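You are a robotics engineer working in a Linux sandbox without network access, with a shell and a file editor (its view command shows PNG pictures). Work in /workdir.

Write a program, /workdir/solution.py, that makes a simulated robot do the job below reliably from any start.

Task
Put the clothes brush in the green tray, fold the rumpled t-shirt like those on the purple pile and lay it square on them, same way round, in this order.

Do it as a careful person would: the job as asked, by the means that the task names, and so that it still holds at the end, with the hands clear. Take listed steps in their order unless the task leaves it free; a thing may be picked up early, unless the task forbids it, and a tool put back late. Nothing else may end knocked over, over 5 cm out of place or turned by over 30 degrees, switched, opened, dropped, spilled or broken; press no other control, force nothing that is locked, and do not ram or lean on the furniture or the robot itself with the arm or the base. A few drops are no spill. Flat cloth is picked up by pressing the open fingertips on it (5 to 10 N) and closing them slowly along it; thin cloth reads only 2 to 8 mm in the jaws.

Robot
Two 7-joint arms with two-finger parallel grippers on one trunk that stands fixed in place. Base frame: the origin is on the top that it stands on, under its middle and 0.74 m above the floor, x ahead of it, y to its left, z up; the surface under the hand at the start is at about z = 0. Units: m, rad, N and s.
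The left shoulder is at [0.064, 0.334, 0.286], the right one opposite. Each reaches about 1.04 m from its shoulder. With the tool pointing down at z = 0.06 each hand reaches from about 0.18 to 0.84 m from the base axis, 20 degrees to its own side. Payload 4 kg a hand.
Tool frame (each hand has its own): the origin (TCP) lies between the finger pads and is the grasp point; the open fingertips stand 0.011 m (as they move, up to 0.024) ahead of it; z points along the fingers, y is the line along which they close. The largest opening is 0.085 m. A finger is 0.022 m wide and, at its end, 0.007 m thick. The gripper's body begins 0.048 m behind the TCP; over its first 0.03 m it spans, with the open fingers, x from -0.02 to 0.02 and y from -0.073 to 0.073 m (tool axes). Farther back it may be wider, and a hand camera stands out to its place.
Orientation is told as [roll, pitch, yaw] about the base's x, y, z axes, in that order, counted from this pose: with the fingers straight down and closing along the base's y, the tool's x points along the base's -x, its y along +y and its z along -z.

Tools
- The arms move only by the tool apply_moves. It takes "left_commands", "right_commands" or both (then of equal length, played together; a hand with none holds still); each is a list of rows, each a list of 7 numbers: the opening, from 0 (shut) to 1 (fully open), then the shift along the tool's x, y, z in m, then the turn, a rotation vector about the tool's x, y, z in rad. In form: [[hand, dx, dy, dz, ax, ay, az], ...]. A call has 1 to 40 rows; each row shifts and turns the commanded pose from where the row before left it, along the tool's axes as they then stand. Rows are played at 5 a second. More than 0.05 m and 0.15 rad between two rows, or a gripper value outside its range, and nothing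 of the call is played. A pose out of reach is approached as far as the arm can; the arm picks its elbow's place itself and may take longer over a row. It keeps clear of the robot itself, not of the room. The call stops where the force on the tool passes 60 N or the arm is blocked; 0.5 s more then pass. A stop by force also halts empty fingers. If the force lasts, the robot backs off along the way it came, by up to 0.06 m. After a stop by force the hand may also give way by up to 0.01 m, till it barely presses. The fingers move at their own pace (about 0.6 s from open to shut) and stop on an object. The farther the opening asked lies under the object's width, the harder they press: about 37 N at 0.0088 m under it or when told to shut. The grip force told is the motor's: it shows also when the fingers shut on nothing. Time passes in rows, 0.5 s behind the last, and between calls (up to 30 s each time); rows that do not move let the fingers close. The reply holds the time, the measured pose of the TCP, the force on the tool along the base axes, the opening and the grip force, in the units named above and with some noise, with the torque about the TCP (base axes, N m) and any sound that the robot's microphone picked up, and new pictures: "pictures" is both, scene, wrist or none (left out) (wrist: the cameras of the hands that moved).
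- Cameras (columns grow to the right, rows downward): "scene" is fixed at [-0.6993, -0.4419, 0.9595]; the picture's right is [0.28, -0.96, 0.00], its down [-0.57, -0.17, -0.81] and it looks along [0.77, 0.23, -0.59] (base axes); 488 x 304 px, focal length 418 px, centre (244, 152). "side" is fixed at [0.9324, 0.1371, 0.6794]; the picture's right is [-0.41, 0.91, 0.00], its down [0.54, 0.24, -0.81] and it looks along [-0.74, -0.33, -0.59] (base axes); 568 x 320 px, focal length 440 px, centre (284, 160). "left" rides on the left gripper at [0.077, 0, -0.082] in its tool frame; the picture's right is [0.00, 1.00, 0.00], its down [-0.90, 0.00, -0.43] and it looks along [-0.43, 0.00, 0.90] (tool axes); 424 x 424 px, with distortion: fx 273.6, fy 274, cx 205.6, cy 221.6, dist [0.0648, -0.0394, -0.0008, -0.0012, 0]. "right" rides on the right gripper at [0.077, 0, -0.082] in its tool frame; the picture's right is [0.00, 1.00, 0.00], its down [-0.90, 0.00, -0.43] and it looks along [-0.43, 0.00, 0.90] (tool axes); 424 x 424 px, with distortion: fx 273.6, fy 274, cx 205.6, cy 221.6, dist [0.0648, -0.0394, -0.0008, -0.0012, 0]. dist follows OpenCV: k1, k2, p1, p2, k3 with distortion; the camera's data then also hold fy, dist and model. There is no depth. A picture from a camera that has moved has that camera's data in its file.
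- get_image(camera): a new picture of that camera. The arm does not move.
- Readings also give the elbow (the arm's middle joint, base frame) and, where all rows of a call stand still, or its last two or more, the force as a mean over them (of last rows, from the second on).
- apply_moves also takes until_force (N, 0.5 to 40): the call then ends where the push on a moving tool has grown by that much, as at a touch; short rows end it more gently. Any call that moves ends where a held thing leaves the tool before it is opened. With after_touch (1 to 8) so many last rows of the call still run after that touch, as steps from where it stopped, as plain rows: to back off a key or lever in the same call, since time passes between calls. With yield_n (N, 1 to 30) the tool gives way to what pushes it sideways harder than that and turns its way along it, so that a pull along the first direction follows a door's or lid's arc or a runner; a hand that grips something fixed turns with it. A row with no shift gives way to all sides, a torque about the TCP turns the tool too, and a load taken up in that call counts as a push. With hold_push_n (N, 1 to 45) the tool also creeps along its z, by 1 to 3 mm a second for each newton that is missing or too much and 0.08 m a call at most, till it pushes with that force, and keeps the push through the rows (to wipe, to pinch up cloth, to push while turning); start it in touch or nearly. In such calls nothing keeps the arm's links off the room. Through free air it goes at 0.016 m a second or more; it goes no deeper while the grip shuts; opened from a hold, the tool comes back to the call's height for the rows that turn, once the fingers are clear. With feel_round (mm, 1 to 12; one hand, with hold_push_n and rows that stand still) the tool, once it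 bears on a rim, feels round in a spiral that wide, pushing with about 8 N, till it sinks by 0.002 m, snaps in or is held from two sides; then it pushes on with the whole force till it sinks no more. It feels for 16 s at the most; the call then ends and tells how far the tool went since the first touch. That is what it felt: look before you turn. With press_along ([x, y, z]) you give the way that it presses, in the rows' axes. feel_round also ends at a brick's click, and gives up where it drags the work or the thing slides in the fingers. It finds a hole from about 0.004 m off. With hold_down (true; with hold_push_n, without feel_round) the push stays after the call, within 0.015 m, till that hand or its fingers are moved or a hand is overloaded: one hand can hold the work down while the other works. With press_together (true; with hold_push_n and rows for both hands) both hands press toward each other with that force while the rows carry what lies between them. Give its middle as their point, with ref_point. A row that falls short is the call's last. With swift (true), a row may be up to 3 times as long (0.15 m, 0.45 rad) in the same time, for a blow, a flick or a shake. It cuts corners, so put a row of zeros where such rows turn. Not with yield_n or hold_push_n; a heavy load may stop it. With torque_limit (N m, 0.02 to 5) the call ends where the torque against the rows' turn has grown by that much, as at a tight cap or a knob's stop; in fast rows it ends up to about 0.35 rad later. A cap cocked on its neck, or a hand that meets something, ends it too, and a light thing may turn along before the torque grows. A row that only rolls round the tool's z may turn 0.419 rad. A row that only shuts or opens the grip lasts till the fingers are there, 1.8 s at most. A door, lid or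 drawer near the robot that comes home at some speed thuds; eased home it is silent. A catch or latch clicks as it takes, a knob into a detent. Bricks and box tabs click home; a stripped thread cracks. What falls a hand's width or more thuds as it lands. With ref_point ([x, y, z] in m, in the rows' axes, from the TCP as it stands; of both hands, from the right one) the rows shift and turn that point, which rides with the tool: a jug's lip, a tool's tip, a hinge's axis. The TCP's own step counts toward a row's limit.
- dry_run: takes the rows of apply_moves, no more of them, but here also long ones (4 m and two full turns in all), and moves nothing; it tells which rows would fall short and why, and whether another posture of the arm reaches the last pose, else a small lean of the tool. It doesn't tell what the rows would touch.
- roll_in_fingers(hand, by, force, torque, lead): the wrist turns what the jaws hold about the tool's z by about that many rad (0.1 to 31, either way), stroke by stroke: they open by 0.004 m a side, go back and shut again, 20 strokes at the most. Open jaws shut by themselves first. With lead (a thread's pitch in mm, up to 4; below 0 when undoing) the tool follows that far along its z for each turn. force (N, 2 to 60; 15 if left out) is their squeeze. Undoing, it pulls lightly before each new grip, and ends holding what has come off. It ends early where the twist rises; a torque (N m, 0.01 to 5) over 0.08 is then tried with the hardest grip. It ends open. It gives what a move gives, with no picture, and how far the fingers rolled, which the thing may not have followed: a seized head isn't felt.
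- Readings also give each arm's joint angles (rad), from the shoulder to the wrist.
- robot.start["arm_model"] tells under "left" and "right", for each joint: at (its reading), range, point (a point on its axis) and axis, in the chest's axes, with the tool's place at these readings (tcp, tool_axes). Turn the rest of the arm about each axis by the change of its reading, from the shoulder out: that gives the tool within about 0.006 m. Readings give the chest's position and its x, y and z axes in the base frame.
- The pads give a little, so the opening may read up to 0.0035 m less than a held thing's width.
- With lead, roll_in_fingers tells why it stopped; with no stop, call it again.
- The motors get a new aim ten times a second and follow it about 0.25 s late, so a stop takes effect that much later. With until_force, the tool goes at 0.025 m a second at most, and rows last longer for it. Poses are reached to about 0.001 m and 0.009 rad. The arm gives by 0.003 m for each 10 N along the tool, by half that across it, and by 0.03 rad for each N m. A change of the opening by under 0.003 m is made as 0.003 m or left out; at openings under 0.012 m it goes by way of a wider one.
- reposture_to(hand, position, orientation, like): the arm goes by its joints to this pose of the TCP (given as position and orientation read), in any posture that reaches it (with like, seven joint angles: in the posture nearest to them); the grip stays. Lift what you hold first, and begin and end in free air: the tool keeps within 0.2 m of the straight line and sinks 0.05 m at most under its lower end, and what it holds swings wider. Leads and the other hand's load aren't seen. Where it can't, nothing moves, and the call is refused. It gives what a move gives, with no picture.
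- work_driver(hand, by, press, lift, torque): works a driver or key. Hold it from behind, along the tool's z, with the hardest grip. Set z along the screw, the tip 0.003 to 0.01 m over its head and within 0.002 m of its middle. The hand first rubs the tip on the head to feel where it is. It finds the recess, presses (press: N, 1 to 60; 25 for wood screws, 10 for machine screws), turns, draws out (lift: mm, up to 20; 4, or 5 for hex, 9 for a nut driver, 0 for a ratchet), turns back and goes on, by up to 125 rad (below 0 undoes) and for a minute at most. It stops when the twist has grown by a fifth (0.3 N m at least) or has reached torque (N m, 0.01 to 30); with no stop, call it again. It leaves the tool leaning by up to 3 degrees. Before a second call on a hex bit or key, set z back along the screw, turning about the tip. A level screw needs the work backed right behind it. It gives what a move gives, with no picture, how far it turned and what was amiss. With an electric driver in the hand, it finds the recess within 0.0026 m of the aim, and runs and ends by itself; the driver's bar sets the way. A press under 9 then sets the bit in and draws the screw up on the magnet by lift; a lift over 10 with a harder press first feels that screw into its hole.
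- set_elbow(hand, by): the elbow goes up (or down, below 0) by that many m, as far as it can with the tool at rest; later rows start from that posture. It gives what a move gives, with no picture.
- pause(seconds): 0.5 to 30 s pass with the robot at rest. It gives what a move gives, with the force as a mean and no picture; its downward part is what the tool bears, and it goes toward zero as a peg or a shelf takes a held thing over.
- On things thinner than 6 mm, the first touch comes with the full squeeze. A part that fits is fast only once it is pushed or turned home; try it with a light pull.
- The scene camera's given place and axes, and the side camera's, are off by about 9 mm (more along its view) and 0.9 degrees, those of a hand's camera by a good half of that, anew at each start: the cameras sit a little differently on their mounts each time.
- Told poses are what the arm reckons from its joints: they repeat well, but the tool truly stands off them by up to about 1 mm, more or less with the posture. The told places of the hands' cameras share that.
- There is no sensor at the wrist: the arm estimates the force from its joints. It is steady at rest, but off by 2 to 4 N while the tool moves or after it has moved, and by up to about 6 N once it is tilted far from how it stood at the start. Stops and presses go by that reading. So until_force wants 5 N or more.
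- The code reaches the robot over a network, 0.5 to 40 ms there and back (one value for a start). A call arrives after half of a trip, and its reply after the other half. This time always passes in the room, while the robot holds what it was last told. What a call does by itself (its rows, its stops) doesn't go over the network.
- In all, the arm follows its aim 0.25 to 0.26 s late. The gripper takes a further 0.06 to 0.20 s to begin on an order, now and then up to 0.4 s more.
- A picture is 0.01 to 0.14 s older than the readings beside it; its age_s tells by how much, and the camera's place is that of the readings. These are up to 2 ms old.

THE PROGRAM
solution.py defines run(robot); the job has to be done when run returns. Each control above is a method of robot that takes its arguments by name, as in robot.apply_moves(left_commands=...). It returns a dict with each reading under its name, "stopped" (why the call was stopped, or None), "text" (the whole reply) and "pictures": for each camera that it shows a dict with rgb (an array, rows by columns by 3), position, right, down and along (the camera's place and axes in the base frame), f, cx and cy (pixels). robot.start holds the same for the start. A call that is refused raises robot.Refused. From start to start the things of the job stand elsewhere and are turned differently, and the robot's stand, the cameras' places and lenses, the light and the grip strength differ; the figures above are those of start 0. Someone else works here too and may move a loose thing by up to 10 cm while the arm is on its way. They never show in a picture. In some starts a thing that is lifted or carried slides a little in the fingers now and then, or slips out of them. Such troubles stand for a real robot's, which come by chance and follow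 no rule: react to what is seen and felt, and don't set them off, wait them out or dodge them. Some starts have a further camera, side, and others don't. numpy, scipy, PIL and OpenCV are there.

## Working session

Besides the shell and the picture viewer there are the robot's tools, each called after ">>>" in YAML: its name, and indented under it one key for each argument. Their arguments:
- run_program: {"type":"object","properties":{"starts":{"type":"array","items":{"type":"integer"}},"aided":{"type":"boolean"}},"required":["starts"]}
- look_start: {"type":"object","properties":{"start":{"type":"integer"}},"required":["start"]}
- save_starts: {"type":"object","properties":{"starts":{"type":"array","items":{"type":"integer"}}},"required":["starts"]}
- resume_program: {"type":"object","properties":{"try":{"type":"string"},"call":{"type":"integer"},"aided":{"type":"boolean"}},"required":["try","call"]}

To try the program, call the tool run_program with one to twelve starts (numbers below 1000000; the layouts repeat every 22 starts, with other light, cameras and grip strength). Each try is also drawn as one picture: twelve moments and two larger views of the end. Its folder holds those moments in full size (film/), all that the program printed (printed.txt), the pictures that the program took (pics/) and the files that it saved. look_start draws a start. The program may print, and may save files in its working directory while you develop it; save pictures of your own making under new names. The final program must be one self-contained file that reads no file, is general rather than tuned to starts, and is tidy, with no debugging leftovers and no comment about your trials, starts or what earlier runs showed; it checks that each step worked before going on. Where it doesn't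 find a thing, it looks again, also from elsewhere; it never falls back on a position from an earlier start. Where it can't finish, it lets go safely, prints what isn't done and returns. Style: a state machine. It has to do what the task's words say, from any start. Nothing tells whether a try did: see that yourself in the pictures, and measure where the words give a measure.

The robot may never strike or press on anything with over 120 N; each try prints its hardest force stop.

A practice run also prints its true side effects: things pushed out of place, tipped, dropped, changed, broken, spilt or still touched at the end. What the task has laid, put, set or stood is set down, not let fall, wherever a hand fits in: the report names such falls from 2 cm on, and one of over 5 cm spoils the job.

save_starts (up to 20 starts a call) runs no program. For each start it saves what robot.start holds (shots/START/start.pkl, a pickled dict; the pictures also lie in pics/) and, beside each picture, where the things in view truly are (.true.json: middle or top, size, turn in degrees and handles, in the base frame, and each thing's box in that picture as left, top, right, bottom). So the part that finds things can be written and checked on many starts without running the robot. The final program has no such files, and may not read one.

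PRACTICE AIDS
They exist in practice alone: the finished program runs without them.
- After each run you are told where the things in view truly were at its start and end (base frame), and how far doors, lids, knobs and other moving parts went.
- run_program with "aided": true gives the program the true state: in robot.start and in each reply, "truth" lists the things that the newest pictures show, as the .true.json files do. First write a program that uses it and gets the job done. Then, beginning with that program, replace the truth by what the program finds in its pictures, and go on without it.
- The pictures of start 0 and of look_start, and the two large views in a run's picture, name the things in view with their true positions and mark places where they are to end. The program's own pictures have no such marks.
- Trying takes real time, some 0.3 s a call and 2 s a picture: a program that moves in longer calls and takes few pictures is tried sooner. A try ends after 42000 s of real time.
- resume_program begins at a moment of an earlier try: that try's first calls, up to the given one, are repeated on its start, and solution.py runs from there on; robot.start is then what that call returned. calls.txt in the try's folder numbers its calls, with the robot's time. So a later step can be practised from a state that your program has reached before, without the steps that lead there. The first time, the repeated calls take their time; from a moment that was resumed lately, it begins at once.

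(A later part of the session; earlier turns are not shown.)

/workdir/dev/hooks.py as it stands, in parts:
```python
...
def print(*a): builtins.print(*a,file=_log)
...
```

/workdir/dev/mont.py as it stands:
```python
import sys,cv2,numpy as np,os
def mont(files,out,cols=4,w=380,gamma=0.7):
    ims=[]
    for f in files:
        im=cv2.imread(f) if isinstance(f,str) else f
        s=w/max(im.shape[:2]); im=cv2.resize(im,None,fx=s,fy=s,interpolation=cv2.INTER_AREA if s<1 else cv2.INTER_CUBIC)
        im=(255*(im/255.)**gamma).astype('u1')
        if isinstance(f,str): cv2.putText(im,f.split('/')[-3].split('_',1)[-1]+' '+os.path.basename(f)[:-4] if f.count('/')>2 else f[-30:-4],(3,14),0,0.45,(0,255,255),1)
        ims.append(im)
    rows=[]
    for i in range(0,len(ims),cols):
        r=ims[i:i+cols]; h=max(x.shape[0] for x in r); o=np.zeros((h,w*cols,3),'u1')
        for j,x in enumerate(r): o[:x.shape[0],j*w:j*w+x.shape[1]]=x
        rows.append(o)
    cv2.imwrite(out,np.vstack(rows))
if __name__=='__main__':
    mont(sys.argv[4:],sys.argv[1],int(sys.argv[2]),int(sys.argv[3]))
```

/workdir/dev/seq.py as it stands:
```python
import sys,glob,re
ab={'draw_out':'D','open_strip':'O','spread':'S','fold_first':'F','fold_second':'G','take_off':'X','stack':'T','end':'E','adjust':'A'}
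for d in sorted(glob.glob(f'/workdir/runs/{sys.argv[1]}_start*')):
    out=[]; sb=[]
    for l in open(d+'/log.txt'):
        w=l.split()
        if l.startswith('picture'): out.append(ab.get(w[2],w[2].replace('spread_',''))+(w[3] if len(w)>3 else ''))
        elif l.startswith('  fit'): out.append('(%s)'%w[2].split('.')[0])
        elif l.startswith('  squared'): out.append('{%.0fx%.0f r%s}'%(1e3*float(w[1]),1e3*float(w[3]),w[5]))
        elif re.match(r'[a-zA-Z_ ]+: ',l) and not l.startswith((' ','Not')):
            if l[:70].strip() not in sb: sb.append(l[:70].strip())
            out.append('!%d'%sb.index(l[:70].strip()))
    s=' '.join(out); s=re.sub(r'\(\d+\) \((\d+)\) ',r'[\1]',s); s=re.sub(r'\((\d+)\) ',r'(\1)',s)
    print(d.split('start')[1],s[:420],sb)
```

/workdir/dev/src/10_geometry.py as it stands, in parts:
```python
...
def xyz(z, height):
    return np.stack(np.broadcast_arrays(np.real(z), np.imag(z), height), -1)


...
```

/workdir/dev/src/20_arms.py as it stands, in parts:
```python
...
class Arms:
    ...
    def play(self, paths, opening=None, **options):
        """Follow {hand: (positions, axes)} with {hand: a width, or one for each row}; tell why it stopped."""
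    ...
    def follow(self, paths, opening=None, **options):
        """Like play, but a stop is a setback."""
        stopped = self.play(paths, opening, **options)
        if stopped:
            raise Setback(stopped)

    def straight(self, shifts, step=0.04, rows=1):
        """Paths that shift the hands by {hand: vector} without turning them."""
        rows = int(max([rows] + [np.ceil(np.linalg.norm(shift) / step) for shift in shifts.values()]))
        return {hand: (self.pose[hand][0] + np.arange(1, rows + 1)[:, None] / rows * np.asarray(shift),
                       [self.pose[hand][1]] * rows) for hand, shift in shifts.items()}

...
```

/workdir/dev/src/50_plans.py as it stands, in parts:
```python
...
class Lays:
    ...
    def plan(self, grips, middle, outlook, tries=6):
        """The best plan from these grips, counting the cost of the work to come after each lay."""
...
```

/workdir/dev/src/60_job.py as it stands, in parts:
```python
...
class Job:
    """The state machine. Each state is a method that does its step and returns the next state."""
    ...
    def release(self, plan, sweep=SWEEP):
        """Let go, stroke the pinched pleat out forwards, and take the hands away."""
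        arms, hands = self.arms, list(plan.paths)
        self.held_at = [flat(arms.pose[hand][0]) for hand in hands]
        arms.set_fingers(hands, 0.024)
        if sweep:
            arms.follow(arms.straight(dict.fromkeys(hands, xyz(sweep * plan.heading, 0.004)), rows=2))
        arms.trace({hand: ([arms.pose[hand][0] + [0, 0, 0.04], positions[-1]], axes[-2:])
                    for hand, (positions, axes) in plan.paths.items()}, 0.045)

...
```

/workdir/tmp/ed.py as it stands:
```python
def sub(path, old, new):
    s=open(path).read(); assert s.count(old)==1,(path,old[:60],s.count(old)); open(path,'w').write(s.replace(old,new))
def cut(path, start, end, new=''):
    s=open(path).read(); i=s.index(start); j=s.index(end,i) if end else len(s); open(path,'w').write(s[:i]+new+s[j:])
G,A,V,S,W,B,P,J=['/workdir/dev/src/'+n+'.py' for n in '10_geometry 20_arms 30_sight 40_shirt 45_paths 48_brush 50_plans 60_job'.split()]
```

```bash
cd /workdir && cat dev/hooks.py dev/v15.py dev/build.sh; tail -30 tmp/m_start2/log.txt; grep -n BAD tmp/m_start6/log.txt tmp/m_start1/log.txt | head
```

```text
# ============================================================ development hooks (not in the final program)
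import builtins,re,os,pickle,time
_log=open('log.txt','a',buffering=1)
def print(*a): builtins.print(*a,file=_log)
START=int((re.findall(r'start(\d+)',os.getcwd()) or ['0'])[-1])
def _v(a,n): return '['+' '.join('%.*f'%(n,x) for x in a)+']'
def _c(z): return '(%.3f,%.3f)'%(np.real(z),np.imag(z))
_send=Arms.send
def send(self,commands,options):
    t0=self.reply['t']; w=time.time(); m=_send(self,commands,options); r=self.reply
    print('   t%.1f +%.1f r%.0f n%d'%(r['t'],r['t']-t0,time.time()-w,len(next(iter(commands.values())))),*[k[:5] for k,v in options.items() if v],*['%s %s F%s w%.1f dq%s'%(h[0],_v(r[h+'_position'],3),_v(r[h+'_ft_force'],0),1e3*r[h+'_grip_width'],_v((self.joints(h)-posture(h,*self.measured(h))[0])[[0,2,4]],1)) for h in HANDS if h+'_commands' in commands],'miss %.0f'%(1e3*m) if m>0.008 else '',(r['stopped'] or '').split(';')[0][:110])
    extra=[l for l in r['text'].split('\n') if l and not l.startswith(('t:','left_','right_','chest','stopped')) and 'joints allow' not in l]
    if extra: print('      !',' | '.join(extra)[:400])
    return m
Arms.send=send
class Spy:
    def __init__(s,r): s.r=r
    def __getattr__(s,k): return getattr(s.r,k)
    def reposture_to(s,**k):
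        w=time.time()
        try: r=s.r.reposture_to(**k)
        except s.r.Refused as e: print('      ! reposture refused',k['hand'],_v(k['position'],2),str(e)[:200]); raise
        print('   t%.1f r%.0f repost'%(r['t'],time.time()-w),k['hand'][0],_v(r[k['hand']+'_position'],3),'dq %.2f'%np.abs(np.array(r[k['hand']+'_joint angles'])-k['like']).max(),r['stopped'] or ''); return r
_init=Job.__init__
def __init__(self,robot): _init(self,Spy(robot))
Job.__init__=__init__
RUN=int((re.findall(r'runs/(\d+)_',os.getcwd()) or ['0'])[-1])
_look=Eyes.look; LAST=[]
def look(self,points,height=0.66,unlike=()):
    v=_look(self,points,height,unlike); LAST.append(v); del LAST[:-3]; return v
Eyes.look=look
_sq=squint_between
def squint_between(a,b): s=_sq(a,b); print('squint',_c(s*1e3)); return s
NIMG=[0]
def picture(job,name,z=0.004,lines=(),dots=(),centre=None,view=None):
    v=view or LAST[-1]; im=v.from_above(z,v.picture['rgb'])[:,:,::-1]; K=2
    c=job.cloth.middle if centre is None else centre; i,j=cell(c); i=int(np.clip(i,90,309)); j=int(np.clip(j,90,459))
    fine=GRID[i-90,j-90]+CELL/K*(np.arange(180*K)[:,None]+1j*np.arange(180*K))
    im=cv2.remap(v.picture['rgb'],*v.pixels(xyz(fine,z)),cv2.INTER_CUBIC)[:,:,::-1].copy()
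    def px(p): q=(np.atleast_1d(p)-fine[0,0])/CELL*K; return np.int32(np.round(np.stack([q.imag,q.real],-1)))
    for l,col in lines: cv2.polylines(im,[px(l)],False,col,1)
    for d,col in dots: cv2.circle(im,px(d)[0].tolist(),3,col,1)
    im=np.ascontiguousarray(im[::-1,::-1]); cv2.putText(im,'%d %s'%(START,name),(3,352),0,0.45,(255,255,255),1)
    NIMG[0]+=1; cv2.imwrite('d_%02d.png'%NIMG[0],im); print('picture',NIMG[0],name)
_pinch=Job.pinch
def pinch(self,plan,thick=False,opening=0.04):
    lines=[]; dots=[]
    if plan.paths:
        for h,(P,A) in plan.paths.items():
            col=(0,255,0) if h=='left' else (0,128,255); p=flat(P[1]+TIP/2*A[1][:,2]); lines+=[(p+np.array([-0.02,0.02])*flat(A[1][:,1]),col)]; dots+=[(flat(P[-2]),col)]
            print('  plan',h,_c(p),'->',_c(flat(P[-2])),'lean %.2f max %.2f end %.2f cost %.2f'%(np.arccos(-A[1][2,2]),np.arccos(-A[1:-1,2,2]).max(),np.arccos(-A[-2][2,2]),plan.cost))
    if STATE[0] in('spread','fold_first','fold_second'): lines.append((self.lie.place(spaced(OUTLINE,150)),(0,200,200)))
    if STATE[0]=='stack': lines.append((self.strip.corners()[[0,1,2,3,0]],(0,200,200)))
    tag=STATE[0]+('_'+''.join(n[:2] for n,_ in self.hangs[-1]) if STATE[0]=='spread' else '')
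    picture(self,tag+' %.1f'%plan.cost,lines=lines,dots=dots,view=SHIRTVIEW[0])
    _pinch(self,plan,thick,opening)
Job.pinch=pinch
_sqd=Cloth.squared
def squared(self,along):
    b,r=_sqd(self,along); o=(self.points-b.centre)/b.along; print('  squared %.3f x %.3f ragged %.0f turn %.1f'%(b.length,b.width,1e3*r,np.degrees(np.angle(b.along/along))),'widths',_v([1e3*np.ptp(o.imag[np.abs(o.real-y)<0.008]) if (np.abs(o.real-y)<0.008).any() else 0 for y in(-.19,-.1,0,.1,.165)],0),'print',_c(((GRID[self.emblem]-b.centre)/b.along).mean()) if self.emblem.any() else ''); return b,r
Cloth.squared=squared
def film(self,name,at_=None):
    for cam in [c for c in('scene','side') if c in self.arms.robot.start['pictures']][-1:]:
        try: p=self.arms.robot.get_image(camera=cam)['pictures'][cam]
        except KeyError: return
        o=np.array([p['right'],p['down'],p['along']])@(at_-p['position']); u,v=o[:2]/o[2]*p['f']+[p['cx'],p['cy']]; k=0.45*p['f']/o[2]/360
        im=cv2.warpAffine(p['rgb'][:,:,::-1],np.array([[k,0,u-180*k],[0,k,v-180*k]]),(360,360),flags=cv2.INTER_CUBIC|cv2.WARP_INVERSE_MAP)
        cv2.putText(im,'%d %s'%(START,name),(3,352),0,0.5,(255,255,255),1); cv2.imwrite('f_%02d_%s.png'%(NIMG[0],name),im)
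def pile_picture(job,name,z=0.07):
    v=LAST[-1]; pile=job.site.pile; N=360; size=0.34; t=np.linspace(-size/2,size/2,N); fine=pile.centre+pile.along*(-t[:,None]-1j*t[None,:])
    im=cv2.remap(v.picture['rgb'],*v.pixels(xyz(fine,z)),cv2.INTER_CUBIC)[:,:,::-1].copy(); q=(pile.corners()-pile.centre)/pile.along
    cv2.polylines(im,[np.int32(np.round(np.stack([-q.imag/size+.5,-q.real/size+.5],-1)*(N-1)))],True,(0,255,255),1)
    cv2.putText(im,'%d %s'%(START,name),(3,352),0,0.5,(255,255,255),1); cv2.imwrite('p_%02d_%s.png'%(NIMG[0],name),im)
    pickle.dump((v.picture,v.axes,v.labels,pile.__dict__),open('p_%02d_%s.pkl'%(NIMG[0],name),'wb'))
_sb=Job.see_brush
def see_brush(self):
    b,t=_sb(self); o=(b.corners()-self.site.tray.centre)/self.site.tray.along; print('  brush',_c(b.centre),'%.3f x %.3f top %.3f in tray %.3f %.3f'%(b.length,b.width,t,np.abs(o.real).max(),np.abs(o.imag).max())); return b,t
Job.see_brush=see_brush
_sp=Job.see_pile
def see_pile(self): r=_sp(self); pile_picture(self,'before',0.058); return r
Job.see_pile=see_pile
_cs=Job.check_stack
def check_stack(self):
    try: return _cs(self)
    finally:
        pile_picture(self,'after'); film(self,'after',xyz(self.site.pile.centre,0.05)); pile=self.site.pile; L=LAST[-1].from_above(PILE_HEIGHT+0.012); o=(GRID[patches(solid(L==PURPLE)&pile.mask(0.1),0)[0]]-pile.centre)/pile.along; e=print_on(pile,L)
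        print('  stack along %.0f %.0f across %.0f %.0f'%tuple(1e3*np.array([o.real.min(),o.real.max(),o.imag.min(),o.imag.max()])),'print',_c((e-self.pile_print)/pile.along) if e else None)
Job.check_stack=check_stack
_so=Job.start_over
def start_over(self,reason): picture(self,'bad',view=SHIRTVIEW[0],lines=[(self.lie.place(spaced(OUTLINE,150)),(0,200,200))]); return _so(self,reason)
Job.start_over=start_over
SHIRTVIEW=[None]; _see=Job.see_shirt
def see_shirt(self):
    n=[0]; first=[]; old=self.eyes.look
    def l(*a,**k): v=old(*a,**k); first.append(v); return v
    self.eyes.look=l
    try: c=_see(self)
    finally: del self.eyes.look
    SHIRTVIEW[0]=first[0]; b=Box.around(c.mask); print('shirt area %.4f box %.3f x %.3f print %.4f views %d'%(area(c.mask),b.length,b.width,area(c.emblem),len(first)),_c(c.middle))
    pickle.dump((np.packbits(c.mask),np.packbits(c.emblem),np.packbits(c.hidden),self.site.pile.__dict__,self.site.tray.__dict__),open('m_%02d.pkl'%(NIMG[0]+1),'wb')); return c
Job.see_shirt=see_shirt
_fit=fit_lie
def fit_lie(mask,creased):
    l,c=_fit(mask,creased); print('  fit',creased,'%.1f'%(1e3*c)); return l,c
_isf=Cloth.is_flat
def is_flat(self,lie,folded=0):
    r=_isf(self,lie,folded)
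    if folded or r: own=lie.own(self.points); print('  flat',r,folded,*[_v([1e3*(s*own.real)[np.abs(own.imag-y)<0.012].max(initial=0) for y in(.02,.11,.2,.29,.37)],0) for s in(1,-1)],'y %.0f %.0f'%(1e3*own.imag.min(),1e3*own.imag.max()),'print',_c(lie.own(GRID[self.emblem]).mean()) if self.emblem.any() else '')
    return r
Cloth.is_flat=is_flat
STATE=['']
def _wrap(name):
    f=getattr(Job,name)
    def g(self):
        STATE[0]=name; print('==',name,'t',self.arms.reply['t']); return f(self)
    g.__name__=name; setattr(Job,name,g)
_arr=Site.arrange
def arrange(self,pile,tray): print('  pile',_c(pile.centre),'%.0f'%np.degrees(np.angle(pile.along)),'tray',_c(tray.centre)); _arr(self,pile,tray)
Site.arrange=arrange
def finish_hooks():
    for n in [n for n in 'survey take_brush place_brush check_brush inspect draw_out open_strip spread fold_first check_first fold_second check_strip stack check_stack take_off'.split() if hasattr(Job,n)]: _wrap(n)
Job.MAX_PINCHES=22
#!/bin/bash
# usage: build.sh [variant file]  -> dev build with hooks; build.sh final -> clean build
cd /workdir
if [ "$1" = final ]; then cat dev/src/*.py > solution.py; else cat dev/src/*.py dev/hooks.py $1 > solution.py; echo "finish_hooks()" >> solution.py; fi
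python3 -m py_compile solution.py && wc -l solution.py
   t762.8 r0 repost r [0.357 -0.186 0.559] dq 0.00 
   t765.8 r0 repost l [0.494 0.353 0.333] dq 0.00 
   t768.8 r0 repost l [0.222 0.582 0.460] dq 0.00 
   t769.5 +0.7 r0 n1 r [0.357 -0.186 0.559] F[0 0 0] w85.0 dq[0.0 0.0 -0.0]  
shirt area 0.0698 box 0.415 x 0.180 print 0.0042 views 1 (0.469,-0.228)
  squared 0.411 x 0.177 ragged 3 turn -0.1 widths [176 172 167 169 164] print (0.065,-0.002)
== stack t 769.5000000000008
   t772.5 r0 repost r [0.222 -0.582 0.460] dq 0.00 
   t775.5 r0 repost l [0.350 0.288 0.427] dq 0.00 
   t778.5 r0 repost l [0.142 0.054 0.399] dq 0.00 
   t779.2 +0.7 r0 n1 l [0.142 0.054 0.399] F[0 0 0] w85.0 dq[0.0 0.0 -0.0]  
  pile (0.217,-0.038) -121 tray (0.667,-0.446)
  plan left (0.510,-0.196) -> (0.215,0.063) lean 0.52 max 0.64 end 0.55 cost 5.68
  plan right (0.453,-0.278) -> (0.310,0.013) lean 0.26 max 0.83 end 0.33 cost 5.68
picture 23 stack 5.7
   t782.2 r0 repost r [0.435 -0.303 0.134] dq 0.00 
   t785.2 r0 repost l [0.544 -0.147 0.135] dq 0.00 
   t785.9 +0.7 r0 n1 l [0.544 -0.147 0.135] F[0 0 0] w52.0 dq[0.0 0.0 0.0] r [0.435 -0.303 0.134] F[0 0 0] w52.0 dq[0.0 0.0 0.0]  
   t787.0 +1.1 r0 n3 l [0.513 -0.192 0.055] F[0 0 0] w52.0 dq[0.0 0.0 0.0] r [0.451 -0.280 0.054] F[0 0 0] w52.0 dq[0.0 0.0 0.0]  
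   t788.1 +1.1 r0 n3 l [0.513 -0.192 0.025] F[0 0 0] w52.0 dq[0.0 0.0 0.0] r [0.451 -0.280 0.024] F[0 0 0] w52.0 dq[0.0 0.0 0.0]  
   t789.6 +1.5 r0 n5 l [0.513 -0.192 0.027] F[0 0 0] w5.0 dq[0.0 0.0 0.0] r [0.451 -0.280 0.026] F[0 0 0] w5.0 dq[0.0 0.0 0.0]  
   t797.7 +8.1 r0 n38 l [0.215 0.063 0.107] F[0 0 0] w5.0 dq[0.0 0.0 0.0] r [0.310 0.013 0.107] F[0 0 0] w5.0 dq[-0.0 0.0 0.0]  
   t798.4 +0.7 r0 n1 l [0.215 0.063 0.107] F[0 0 0] w24.0 dq[0.0 0.0 0.0] r [0.310 0.013 0.107] F[0 0 0] w24.0 dq[-0.0 0.0 0.0]  
   t799.7 +1.3 r0 n4 l [0.170 0.069 0.217] F[0 0 0] w24.0 dq[0.0 0.0 -0.0] r [0.333 -0.003 0.217] F[0 0 0] w24.0 dq[0.0 0.0 -0.0]  
   t800.4 +0.7 r0 n1 l [0.170 0.069 0.217] F[0 0 0] w60.0 dq[0.0 0.0 -0.0] r [0.333 -0.003 0.217] F[0 0 0] w60.0 dq[0.0 0.0 -0.0]  
   t803.4 r0 repost r [0.441 -0.348 0.351] dq 0.00 
   t806.4 r0 repost r [0.222 -0.582 0.460] dq 0.00 
   t809.4 r0 repost l [0.367 0.309 0.325] dq 0.00 
   t812.4 r0 repost l [0.222 0.582 0.460] dq 0.00 
Not done: lay it on the pile
tmp/m_start6/log.txt:137:BAD pose left [ 0.479 -0.565  0.034] [-1.16  1.67 -0.    0.    0.2   0.52 -1.5 ] 1.7913811402571869
tmp/m_start6/log.txt:138:BAD pose left [ 0.479 -0.58   0.036] [-1.17  1.67 -0.    0.    0.21  0.52 -1.51] 3.2580465879490963
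tmp/m_start6/log.txt:140:BAD pose left [ 0.478 -0.576  0.078] [-1.17  1.61 -0.    0.    0.19  0.58 -1.48] 2.611435471907297
tmp/m_start1/log.txt:160:BAD pose left [ 0.622 -0.453  0.038] [-0.98  1.63 -0.    0.    0.16  0.69 -1.25] 1.6245732192032103
```

```bash
cd /workdir && grep -n "stack along\|== take_off\|squared" tmp/m_start2/log.txt | head -20; grep -n "stack along" tmp/m_start[0156]/log.txt tmp/m_start12/log.txt; ls tmp/m_start2/p_*png | head; python3 dev/mont.py tmp/a.png 4 300 $(ls tmp/m_start2/p_*png | head -4)
```

```text
188:  squared 0.410 x 0.176 ragged 3 turn -0.2 widths [174 172 170 167 164] print (0.065,-0.001)
212:  stack along -113 123 across -94 91 print (0.037,-0.003)
213:== take_off t 291.3999999999999
375:  squared 0.411 x 0.176 ragged 3 turn -0.1 widths [175 171 169 167 163] print (0.063,0.000)
399:  stack along -113 122 across -94 90 print (0.037,-0.003)
400:== take_off t 548.8
564:  squared 0.411 x 0.177 ragged 3 turn -0.1 widths [176 172 167 169 164] print (0.065,-0.002)
tmp/m_start0/log.txt:237:  stack along -120 117 across -89 106 print (0.032,-0.001)
tmp/m_start1/log.txt:239:  stack along -112 116 across -90 94 print (0.030,-0.001)
tmp/m_start5/log.txt:242:  stack along -112 116 across -90 95 print (0.032,-0.002)
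tmp/m_start6/log.txt:218:  stack along -112 117 across -97 90 print (0.031,0.003)
tmp/m_start12/log.txt:230:  stack along -117 116 across -97 90 print (0.033,0.001)
tmp/m_start2/p_06_before.png
tmp/m_start2/p_07_after.png
tmp/m_start2/p_14_before.png
tmp/m_start2/p_15_after.png
tmp/m_start2/p_22_before.png
```

View /workdir/tmp/a.png

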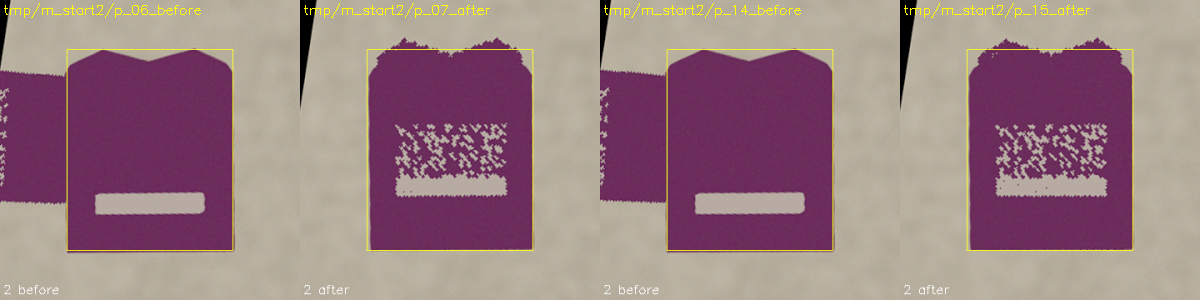

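```bash
cd /workdir && python3 - <<'E'
exec(open('tmp/ed.py').read())
sub(J,"arms.follow(arms.straight(dict.fromkeys(hands, xyz(sweep * plan.heading, 0.004)), rows=2))","arms.play(arms.straight(dict.fromkeys(hands, xyz(sweep * plan.heading, 0.004)), rows=2))")
E
cat > dev/v15.py <<'E'
Job.MAX_PINCHES=22
def take_off(self): print('WOULD TAKE OFF')
Job.take_off=take_off
E
dev/build.sh dev/v15.py
```

```text
1978 solution.py
```

>>> run_program:
  starts: [110,111,112,114,115,116,117,118,119,120,121,122]

```text
start 110: the program ran to its end; ended at 1178 s after 467 calls; force stops 1, the hardest at 100 N; side effects: none; picture: runs/030_start110/film.png
truly, at the start (base frame, m): clothes brush middle [0.286, -0.508, 0.079], turned -95.0 degrees; green tray top [0.266, 0.164, 0.004], turned -102.0 degrees; small t-shirt middle [0.141, -0.14, 0.026], its own corners (two of the hem, then the upper outer ends) [[0.159, -0.145, 0.001], [0.122, -0.09, 0.001], [0.098, -0.055, 0.005], [0.211, -0.209, 0.001]], the middle of its top edge [0.134, -0.025, 0.001], 24% lying open; folded school t-shirt middle [0.279, -0.515, 0.052], turned -106.0 degrees; folded school t-shirt middle [0.28, -0.527, 0.031], turned -105.0 degrees; folded school t-shirt middle [0.286, -0.52, 0.01], turned -108.0 degrees; green tray middle [0.266, 0.164, 0.013], turned -102.0 degrees
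truly, at the end (base frame, m): clothes brush middle [0.263, 0.168, 0.021], turned -102.0 degrees; green tray top [0.265, 0.164, 0.004], turned -102.0 degrees; small t-shirt middle [0.372, -0.15, 0.007], its own corners (two of the hem, then the upper outer ends) [[0.477, -0.124, 0.006], [0.44, -0.385, 0.013], [0.577, -0.148, 0.002], [0.153, -0.01, 0.009]], the middle of its top edge [0.377, 0.021, 0.002], 59% lying open; folded school t-shirt middle [0.279, -0.515, 0.052], turned -106.0 degrees; folded school t-shirt middle [0.28, -0.527, 0.031], turned -105.0 degrees

start 111: the program ran to its end; ended at 1159 s after 470 calls; force stops 0; side effects: none; picture: runs/030_start111/film.png
truly, at the start (base frame, m): clothes brush middle [0.241, 0.004, 0.079], turned -51.0 degrees; green tray top [0.254, 0.539, 0.004], turned -76.0 degrees; small t-shirt middle [0.262, 0.221, 0.026], its own corners (two of the hem, then the upper outer ends) [[0.278, 0.209, 0.001], [0.262, 0.274, 0.001], [0.251, 0.315, 0.005], [0.305, 0.13, 0.001]], the middle of its top edge [0.296, 0.33, 0.001], 24% lying open; folded school t-shirt middle [0.242, -0.006, 0.052], turned -63.0 degrees; folded school t-shirt middle [0.247, -0.015, 0.031], turned -61.0 degrees; folded school t-shirt middle [0.25, -0.007, 0.01], turned -64.0 degrees; green tray middle [0.254, 0.539, 0.013], turned -76.0 degrees; laundry tray middle [0.51, 0.85, 0.03], turned 0.0 degrees
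truly, at the end (base frame, m): clothes brush middle [0.259, 0.54, 0.021], turned -75.0 degrees; green tray top [0.254, 0.539, 0.004], turned -76.0 degrees; small t-shirt middle [0.543, 0.21, 0.016], its own corners (two of the hem, then the upper outer ends) [[0.632, 0.061, 0.013], [0.609, 0.142, 0.03], [0.597, 0.344, 0.001], [0.623, 0.288, 0.004]], the middle of its top edge [0.461, 0.288, 0.004], 35% lying open

start 112: the program ran to its end; ended at 851 s after 347 calls; force stops 0; side effects: none; picture: runs/030_start112/film.png
truly, at the start (base frame, m): clothes brush middle [0.223, -0.047, 0.079], turned 161.0 degrees; green tray top [0.67, -0.448, 0.004], turned 169.0 degrees; small t-shirt middle [0.483, -0.167, 0.026], its own corners (two of the hem, then the upper outer ends) [[0.465, -0.172, 0.001], [0.525, -0.2, 0.001], [0.564, -0.217, 0.005], [0.386, -0.145, 0.001]], the middle of its top edge [0.549, -0.262, 0.001], 24% lying open; folded school t-shirt middle [0.218, -0.038, 0.052], turned 149.0 degrees; folded school t-shirt middle [0.212, -0.041, 0.031], turned 150.0 degrees; folded school t-shirt middle [0.215, -0.05, 0.01], turned 147.0 degrees; green tray middle [0.67, -0.448, 0.013], turned 169.0 degrees
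truly, at the end (base frame, m): clothes brush middle [0.667, -0.441, 0.021], turned -9.0 degrees; green tray top [0.67, -0.448, 0.004], turned 169.0 degrees; small t-shirt middle [0.22, -0.035, 0.076], its own corners (two of the hem, then the upper outer ends) [[0.207, -0.117, 0.069], [0.121, -0.046, 0.07], [0.186, -0.099, 0.077], [0.184, -0.056, 0.067]], the middle of its top edge [0.145, -0.136, 0.055], 31% lying open

start 114: the program ran to its end; ended at 555 s after 225 calls; force stops 0; side effects: none; picture: runs/030_start114/film.png
truly, at the start (base frame, m): clothes brush middle [0.664, 0.391, 0.079], turned 36.0 degrees; green tray top [0.207, -0.101, 0.004], turned 48.0 degrees; small t-shirt middle [0.432, 0.203, 0.026], its own corners (two of the hem, then the upper outer ends) [[0.429, 0.221, 0.001], [0.394, 0.165, 0.001], [0.372, 0.129, 0.005], [0.467, 0.295, 0.001]], the middle of its top edge [0.33, 0.15, 0.001], 24% lying open; green tray middle [0.207, -0.101, 0.013], turned 48.0 degrees; folded school t-shirt middle [0.674, 0.391, 0.052], turned 25.0 degrees; folded school t-shirt middle [0.68, 0.396, 0.031], turned 26.0 degrees; folded school t-shirt middle [0.671, 0.397, 0.01], turned 23.0 degrees
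truly, at the end (base frame, m): clothes brush middle [0.211, -0.093, 0.021], turned 47.0 degrees; green tray top [0.207, -0.101, 0.004], turned 48.0 degrees; small t-shirt middle [0.672, 0.371, 0.075], its own corners (two of the hem, then the upper outer ends) [[0.579, 0.43, 0.068], [0.707, 0.468, 0.071], [0.641, 0.415, 0.068], [0.671, 0.413, 0.072]], the middle of its top edge [0.63, 0.482, 0.064], 30% lying open

start 115: the program ran to its end; ended at 866 s after 360 calls; force stops 0; side effects: none; picture: runs/030_start115/film.png
truly, at the start (base frame, m): clothes brush middle [0.542, 0.419, 0.079], turned 54.0 degrees; green tray top [0.203, -0.077, 0.004], turned 10.0 degrees; small t-shirt middle [0.475, 0.169, 0.026], its own corners (two of the hem, then the upper outer ends) [[0.463, 0.184, 0.001], [0.461, 0.117, 0.001], [0.46, 0.075, 0.005], [0.459, 0.266, 0.001]], the middle of its top edge [0.413, 0.072, 0.001], 24% lying open; folded school t-shirt middle [0.551, 0.422, 0.052], turned 42.0 degrees; folded school t-shirt middle [0.555, 0.43, 0.031], turned 43.0 degrees; green tray middle [0.203, -0.077, 0.013], turned 10.0 degrees; folded school t-shirt middle [0.549, 0.431, 0.01], turned 40.0 degrees
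truly, at the end (base frame, m): clothes brush middle [0.209, -0.071, 0.021], turned 11.0 degrees; green tray top [0.203, -0.077, 0.004], turned 10.0 degrees; small t-shirt middle [0.557, 0.433, 0.073], its own corners (two of the hem, then the upper outer ends) [[0.441, 0.449, 0.05], [0.536, 0.523, 0.051], [0.507, 0.477, 0.07], [0.532, 0.48, 0.073]], the middle of its top edge [0.481, 0.506, 0.043], 29% lying open

start 116: the program ran to its end; ended at 1174 s after 475 calls; force stops 0; side effects: none; picture: runs/030_start116/film.png
truly, at the start (base frame, m): clothes brush middle [0.266, -0.056, 0.079], turned 152.0 degrees; green tray top [0.627, -0.449, 0.004], turned 152.0 degrees; small t-shirt middle [0.451, -0.155, 0.026], its own corners (two of the hem, then the upper outer ends) [[0.434, -0.165, 0.001], [0.5, -0.176, 0.001], [0.541, -0.183, 0.005], [0.352, -0.157, 0.001]], the middle of its top edge [0.538, -0.23, 0.001], 24% lying open; green tray middle [0.627, -0.449, 0.013], turned 152.0 degrees; folded school t-shirt middle [0.262, -0.047, 0.052], turned 140.0 degrees; folded school t-shirt middle [0.256, -0.05, 0.031], turned 141.0 degrees; folded school t-shirt middle [0.256, -0.057, 0.01], turned 139.0 degrees
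truly, at the end (base frame, m): clothes brush middle [0.627, -0.448, 0.021], turned -28.0 degrees; green tray top [0.627, -0.449, 0.004], turned 152.0 degrees; small t-shirt middle [0.385, -0.377, 0.016], its own corners (two of the hem, then the upper outer ends) [[0.275, -0.436, 0.002], [0.416, -0.459, 0.002], [0.445, -0.137, 0.005], [0.4, -0.574, 0.004]], the middle of its top edge [0.372, -0.335, 0.01], 36% lying open

start 117: the program ran to its end; ended at 520 s after 218 calls; force stops 0; side effects: none; picture: runs/030_start117/film.png
truly, at the start (base frame, m): clothes brush middle [0.219, -0.055, 0.079], turned 130.0 degrees; green tray top [0.657, -0.485, 0.004], turned 143.0 degrees; small t-shirt middle [0.418, -0.279, 0.026], its own corners (two of the hem, then the upper outer ends) [[0.4, -0.28, 0.001], [0.453, -0.32, 0.001], [0.488, -0.344, 0.005], [0.329, -0.237, 0.001]], the middle of its top edge [0.464, -0.385, 0.001], 24% lying open; folded school t-shirt middle [0.219, -0.046, 0.052], turned 118.0 degrees; folded school t-shirt middle [0.211, -0.038, 0.031], turned 119.0 degrees; folded school t-shirt middle [0.211, -0.047, 0.01], turned 117.0 degrees; green tray middle [0.657, -0.485, 0.013], turned 143.0 degrees
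truly, at the end (base frame, m): clothes brush middle [0.652, -0.488, 0.021], turned -37.0 degrees; green tray top [0.657, -0.485, 0.004], turned 143.0 degrees; small t-shirt middle [0.23, -0.041, 0.074], its own corners (two of the hem, then the upper outer ends) [[0.179, -0.131, 0.071], [0.141, -0.053, 0.072], [0.176, -0.081, 0.069], [0.201, -0.081, 0.072]], the middle of its top edge [0.126, -0.087, 0.064], 31% lying open

start 118: the program ran to its end; ended at 1129 s after 472 calls; force stops 0; side effects: none; picture: runs/030_start118/film.png
truly, at the start (base frame, m): clothes brush middle [0.527, 0.424, 0.079], turned 27.0 degrees; green tray top [0.171, -0.115, 0.004], turned 54.0 degrees; small t-shirt middle [0.395, 0.218, 0.026], its own corners (two of the hem, then the upper outer ends) [[0.394, 0.237, 0.001], [0.355, 0.183, 0.001], [0.331, 0.148, 0.005], [0.436, 0.308, 0.001]], the middle of its top edge [0.29, 0.171, 0.001], 24% lying open; folded school t-shirt middle [0.537, 0.422, 0.052], turned 15.0 degrees; folded school t-shirt middle [0.541, 0.423, 0.031], turned 16.0 degrees; folded school t-shirt middle [0.534, 0.427, 0.01], turned 14.0 degrees; green tray middle [0.171, -0.115, 0.013], turned 54.0 degrees
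truly, at the end (base frame, m): clothes brush middle [0.168, -0.116, 0.021], turned -126.0 degrees; green tray top [0.171, -0.115, 0.004], turned 54.0 degrees; small t-shirt middle [0.352, 0.179, 0.004], its own corners (two of the hem, then the upper outer ends) [[0.332, -0.081, 0.002], [0.509, -0.001, 0.002], [0.275, 0.258, 0.008], [0.115, 0.193, 0.004]], the middle of its top edge [0.306, 0.373, 0.002], 75% lying open

start 119: the program crashed; ended at 859 s after 356 calls; force stops 0; side effects: none; picture: runs/030_start119/film.png
truly, at the start (base frame, m): clothes brush middle [0.57, 0.369, 0.079], turned 64.0 degrees; green tray top [0.219, -0.15, 0.004], turned 42.0 degrees; small t-shirt middle [0.418, 0.246, 0.026], its own corners (two of the hem, then the upper outer ends) [[0.413, 0.264, 0.001], [0.388, 0.202, 0.001], [0.373, 0.163, 0.005], [0.434, 0.343, 0.001]], the middle of its top edge [0.328, 0.175, 0.001], 24% lying open; folded school t-shirt middle [0.579, 0.373, 0.052], turned 52.0 degrees; folded school t-shirt middle [0.575, 0.378, 0.031], turned 53.0 degrees; folded school t-shirt middle [0.568, 0.378, 0.01], turned 50.0 degrees; green tray middle [0.219, -0.15, 0.013], turned 42.0 degrees
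truly, at the end (base frame, m): clothes brush middle [0.218, -0.144, 0.021], turned 41.0 degrees; green tray top [0.219, -0.15, 0.004], turned 42.0 degrees; small t-shirt middle [0.344, 0.195, 0.007], its own corners (two of the hem, then the upper outer ends) [[0.373, -0.011, 0.002], [0.512, 0.073, 0.002], [0.291, 0.285, 0.012], [0.129, 0.164, 0.006]], the middle of its top edge [0.276, 0.369, 0.002], 73% lying open
solution.py:876: RuntimeWarning: Mean of empty slice.
  inward = unit(self.points[np.abs(self.points - tip) < 0.05].mean() - tip)
  ret = ret.dtype.type(ret / rcount)
solution.py:26: RuntimeWarning: invalid value encountered in scalar divide
  return z / np.maximum(np.abs(z), 1e-9)
solution.py:62: RuntimeWarning: invalid value encountered in cast
  return (np.clip(index.real, 0, GRID.shape[0] - 1).astype(int),
solution.py:63: RuntimeWarning: invalid value encountered in cast
  np.clip(index.imag, 0, GRID.shape[1] - 1).astype(int))
Traceback (most recent call last):
  File "solution.py", line 1851, in run
    Job(robot).run()
    ~~~~~~~~~~~~~~^^
  File "solution.py", line 1441, in run
    state = state()
  File "solution.py", line 1968, in g
    STATE[0]=name; print('==',name,'t',self.arms.reply['t']); return f(self)
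                                                                     ~^^^^^^
  File "solution.py", line 1716, in draw_out
    far = {tip: off_segment(tip, held[0], held[-1]) for tip in cloth.tips()}
                                                               ~~~~~~~~~~^^
  File "solution.py", line 888, in tips
    if (bulk < 0.42 or len(tips) < 2) and at(self.mask, self.tip_grip(tip, 0.012).point) \
                                          ~~^^^^^^^^^^^^^^^^^^^^^^^^^^^^^^^^^^^^^^^^^^^^
  File "solution.py", line 67, in at
    return field[cell(z)]
           ~~~~~^^^^^^^^^
IndexError: index -9223372036854775808 is out of bounds for axis 0 with size 400

start 120: the program ran to its end; ended at 1141 s after 466 calls; force stops 0; side effects: none; picture: runs/030_start120/film.png
truly, at the start (base frame, m): clothes brush middle [0.185, -0.535, 0.079], turned -64.0 degrees; green tray top [0.238, 0.073, 0.004], turned -50.0 degrees; small t-shirt middle [0.182, -0.176, 0.026], its own corners (two of the hem, then the upper outer ends) [[0.2, -0.182, 0.001], [0.164, -0.125, 0.001], [0.142, -0.09, 0.005], [0.249, -0.248, 0.001]], the middle of its top edge [0.179, -0.061, 0.001], 24% lying open; folded school t-shirt middle [0.183, -0.544, 0.052], turned -76.0 degrees; folded school t-shirt middle [0.19, -0.547, 0.031], turned -75.0 degrees; folded school t-shirt middle [0.194, -0.538, 0.01], turned -78.0 degrees; green tray middle [0.238, 0.073, 0.013], turned -50.0 degrees
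truly, at the end (base frame, m): clothes brush middle [0.239, 0.072, 0.021], turned -50.0 degrees; green tray top [0.238, 0.073, 0.004], turned -50.0 degrees; small t-shirt middle [0.391, -0.101, 0.016], its own corners (two of the hem, then the upper outer ends) [[0.517, 0.026, 0.009], [0.412, -0.027, 0.001], [0.478, -0.104, 0.001], [0.43, -0.15, 0.008]], the middle of its top edge [0.341, -0.268, 0.002], 36% lying open; folded school t-shirt middle [0.183, -0.544, 0.052], turned -76.0 degrees; folded school t-shirt middle [0.19, -0.547, 0.031], turned -75.0 degrees

start 121: the program ran to its end; ended at 502 s after 204 calls; force stops 0; side effects: none; picture: runs/030_start121/film.png
truly, at the start (base frame, m): clothes brush middle [0.249, -0.117, 0.079], turned 130.0 degrees; green tray top [0.721, -0.533, 0.004], turned 146.0 degrees; small t-shirt middle [0.494, -0.289, 0.026], its own corners (two of the hem, then the upper outer ends) [[0.477, -0.297, 0.001], [0.542, -0.314, 0.001], [0.583, -0.324, 0.005], [0.395, -0.284, 0.001]], the middle of its top edge [0.576, -0.37, 0.001], 24% lying open; folded school t-shirt middle [0.249, -0.107, 0.052], turned 119.0 degrees; folded school t-shirt middle [0.241, -0.1, 0.031], turned 120.0 degrees; folded school t-shirt middle [0.24, -0.109, 0.01], turned 117.0 degrees
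truly, at the end (base frame, m): clothes brush middle [0.715, -0.529, 0.021], turned -34.0 degrees; green tray top [0.721, -0.533, 0.004], turned 146.0 degrees; small t-shirt middle [0.263, -0.097, 0.077], its own corners (two of the hem, then the upper outer ends) [[0.197, -0.173, 0.074], [0.184, -0.093, 0.076], [0.195, -0.107, 0.076], [0.227, -0.118, 0.077]], the middle of its top edge [0.157, -0.145, 0.064], 29% lying open

start 122: the program ran to its end; ended at 1239 s after 486 calls; force stops 0; side effects: none; picture: runs/030_start122/film.png
truly, at the start (base frame, m): clothes brush middle [0.269, -0.048, 0.079], turned 120.0 degrees; green tray top [0.629, -0.447, 0.004], turned 127.0 degrees; small t-shirt middle [0.49, -0.291, 0.026], its own corners (two of the hem, then the upper outer ends) [[0.478, -0.306, 0.001], [0.544, -0.293, 0.001], [0.585, -0.285, 0.005], [0.398, -0.328, 0.001]], the middle of its top edge [0.598, -0.33, 0.001], 24% lying open; folded school t-shirt middle [0.271, -0.038, 0.052], turned 108.0 degrees; green tray middle [0.629, -0.447, 0.013], turned 127.0 degrees; folded school t-shirt middle [0.27, -0.034, 0.031], turned 109.0 degrees; folded school t-shirt middle [0.266, -0.041, 0.01], turned 107.0 degrees
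truly, at the end (base frame, m): clothes brush middle [0.623, -0.442, 0.021], turned 128.0 degrees; green tray top [0.629, -0.447, 0.004], turned 127.0 degrees; small t-shirt middle [0.459, -0.288, 0.015], its own corners (two of the hem, then the upper outer ends) [[0.311, -0.381, 0.002], [0.467, -0.125, 0.011], [0.384, -0.439, 0.009], [0.485, -0.108, 0.016]], the middle of its top edge [0.397, -0.322, 0.01], 30% lying open
```

```bash
cd /workdir; python3 dev/seq.py 030; grep -H "stack along\|WOULD\|^Done\|^Not done" runs/030_*/log.txt | cut -c6-; python3 dev/mont.py tmp/a.png 5 300 $(for s in 112 114 115 117 121; do ls runs/030_start$s/p_*before.png | tail -1; done) $(for s in 112 114 115 117 121; do ls runs/030_start$s/p_*after.png; done) $(for s in 112 114 115 117 121; do ls runs/030_start$s/f_*after.png; done)
```

```text
110 [32]D0.7 [29]O2.6 [5]hehe7.4 [8]hehe8.5 [4]hehe8.4 [15]shsh9.8 [14]shsh10.2 [18]D0.5 [29]O1.2 [7]shsh9.8 [11]hehe4.7 [11]hehe5.9 (14)F3.6 G0.4 {428x196 r19} bad !0 [12]D0.5 [25]O1.4 [4]slhe9.7 !1 [28]D1.0 [34]D0.5 [28]D1.7 [27]D0.5 [19]O1.3 [11]slsl8.4 ['Spreading the shirt again: the side folds are off', 'spread: stopped in row 12 (right hand): the force on the tool passed i']
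111 [35]D0.9 [27]O1.9 [4]hehe10.1 [11]hehe12.5 [13]shsh12.3 [14]slhe13.1 [16]D0.9 [27]D0.6 [29]O1.6 [6]hehe10.7 [10]hehe12.5 [9]hesl11.9 !0 [14]shsh11.0 [14]hehe12.6 [11]hehe7.9 [9]hehe7.9 [16]D0.7 [27]O1.6 [14]D0.8 [20]O1.6 [5]slhe10.7 !1 [35]D0.7 [29]D0.6 ['spread: a pose was out of reach', 'spread: stopped in row 18 (left hand): the arm was blocked (hand on so']
112 [31]D0.9 [28]O2.7 [10]hesl17.0 [7]hehe13.7 [10]shsh15.1 [8]hehe16.6 (14)F8.7 G0.3 {410x193 r6} bad !0 [11]D1.2 [26]O2.3 [7]slsl16.4 [6]hehe17.9 (13)F8.7 G0.3 {417x186 r7} T3.2 ['Spreading the shirt again: the side folds are off']
114 [31]D0.8 [30]D1.4 [27]O1.4 [11]slhe11.3 [13]slsl11.2 [5]hehe9.7 (14)F4.7 G0.2 {430x187 r6} T3.6 []
115 [32]D0.9 [18]O3.0 [8]hesl21.7 [6]shsh15.2 [15]D0.9 [14]D1.0 [20]O3.3 [12]D0.9 [32]D1.0 [36]D1.1 [26]O4.4 [6]shsh17.3 [10]hehe16.8 (14)F6.8 G0.9 {427x184 r8} T2.9 []
116 [31]D0.9 [24]D1.4 [22]O2.9 [5]hesl23.0 [8]hehe21.7 [17]D0.9 [24]O3.6 [7]slhe25.1 [5]shsh22.5 [13]hehe19.0 (11)hehe16.2 [10]hehe17.4 [14]slhe27.1 (13)hehe16.9 (12)F19.6 !0 [6]hesl23.8 (7)F5.8 G0.8 {427x195 r7} bad !1 [12]D0.8 [28]O3.0 [19]D1.1 [15]hesl24.0 [16]D0.8 ['fold_first: a pose was out of reach', 'Spreading the shirt again: the side folds are off']
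117 [31]D1.0 [18]O2.1 [8]hehe12.5 (13)F4.8 bad !0 [6]slhe13.2 (5)F4.6 G0.3 {426x181 r5} T1.9 ['Spreading the shirt again: the first side fold is off']
118 [32]D1.1 [26]D0.9 [21]D1.0 [23]O4.1 [7]hehe17.2 [16]D0.8 [22]O4.1 [8]D0.9 [29]D1.0 [12]D0.9 [27]D1.0 [20]D2.5 [26]O4.0 [5]D1.1 [25]O4.3 [3]D1.0 [25]D2.2 [24]O4.2 [12]slsl16.2 [8]hehe16.0 (13)F6.5 bad !0 [4]slhe15.1 (5)F6.4 ['Spreading the shirt again: the first side fold is off']
119 [34]D1.0 [23]D1.2 [14]slhe14.3 !0 [38]D1.0 [29]D0.8 [25]O4.3 [9]shsh13.1 [13]hehe9.7 (12)F4.7 bad !1 [5]slhe14.6 !0 [37]D0.9 [19]D0.9 [26]O3.8 [9]slsl16.4 [7]hehe14.0 (5)F4.6 bad !1 (31)(7) ['spread: the cloth is not in the fingers', 'Spreading the shirt again: the first side fold is off']
120 [30]D0.7 [30]O1.6 [8]slsl10.8 [7]hehe9.4 [10]hehe11.3 (16)F4.1 bad !0 [9]D0.7 [24]O1.4 [5]shsh11.5 [8]hehe10.9 (13)F4.2 bad !0 [8]hehe14.7 [10]hehe18.2 [15]D0.5 [28]D0.6 [20]O1.8 [7]D0.9 [24]O1.1 [33]D0.5 [28]D0.6 [21]O1.8 [12]hesl12.2 !1 [29]D0.5 ['Spreading the shirt again: the first side fold is off', 'spread: stopped in row 16 (right hand): the arm was blocked; the comma']
121 [32]D0.9 [28]O1.9 [5]slsl17.6 [6]hehe18.6 (11)shsh16.5 (15)F5.6 G0.6 {424x186 r9} T2.8 []
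122 [32]D1.0 [29]O3.1 [5]slsl22.3 [6]slsl24.7 [6]hehe24.4 [9]D2.6 [23]O3.9 [4]slhe27.6 [6]shsh23.2 (15)hehe20.1 [18]D3.1 [23]O3.6 [10]slsl22.5 [5]slsl24.8 [6]hehe25.5 (14)hehe23.2 [14]shsh21.4 [16]D0.8 [28]O3.7 [9]D1.1 [28]D0.9 [25]O3.6 [25]D1.0 []
030_start110/log.txt:Not done: fold the t-shirt; lay it on the pile
030_start111/log.txt:Not done: fold the t-shirt; lay it on the pile
030_start112/log.txt:  stack along -118 120 across -118 83 print (0.021,0.005)
030_start112/log.txt:Done.
030_start114/log.txt:  stack along -118 113 across -97 107 print (0.015,-0.003)
030_start114/log.txt:Done.
030_start115/log.txt:  stack along -141 105 across -109 101 print (0.005,-0.006)
030_start115/log.txt:Done.
030_start116/log.txt:Not done: fold the t-shirt; lay it on the pile
030_start117/log.txt:  stack along -106 121 across -112 95 print (0.017,-0.005)
030_start117/log.txt:Done.
030_start118/log.txt:Not done: fold the t-shirt; lay it on the pile
030_start120/log.txt:Not done: fold the t-shirt; lay it on the pile
030_start121/log.txt:  stack along -122 109 across -106 100 print (0.010,-0.001)
030_start121/log.txt:Done.
030_start122/log.txt:Not done: fold the t-shirt; lay it on the pile
```

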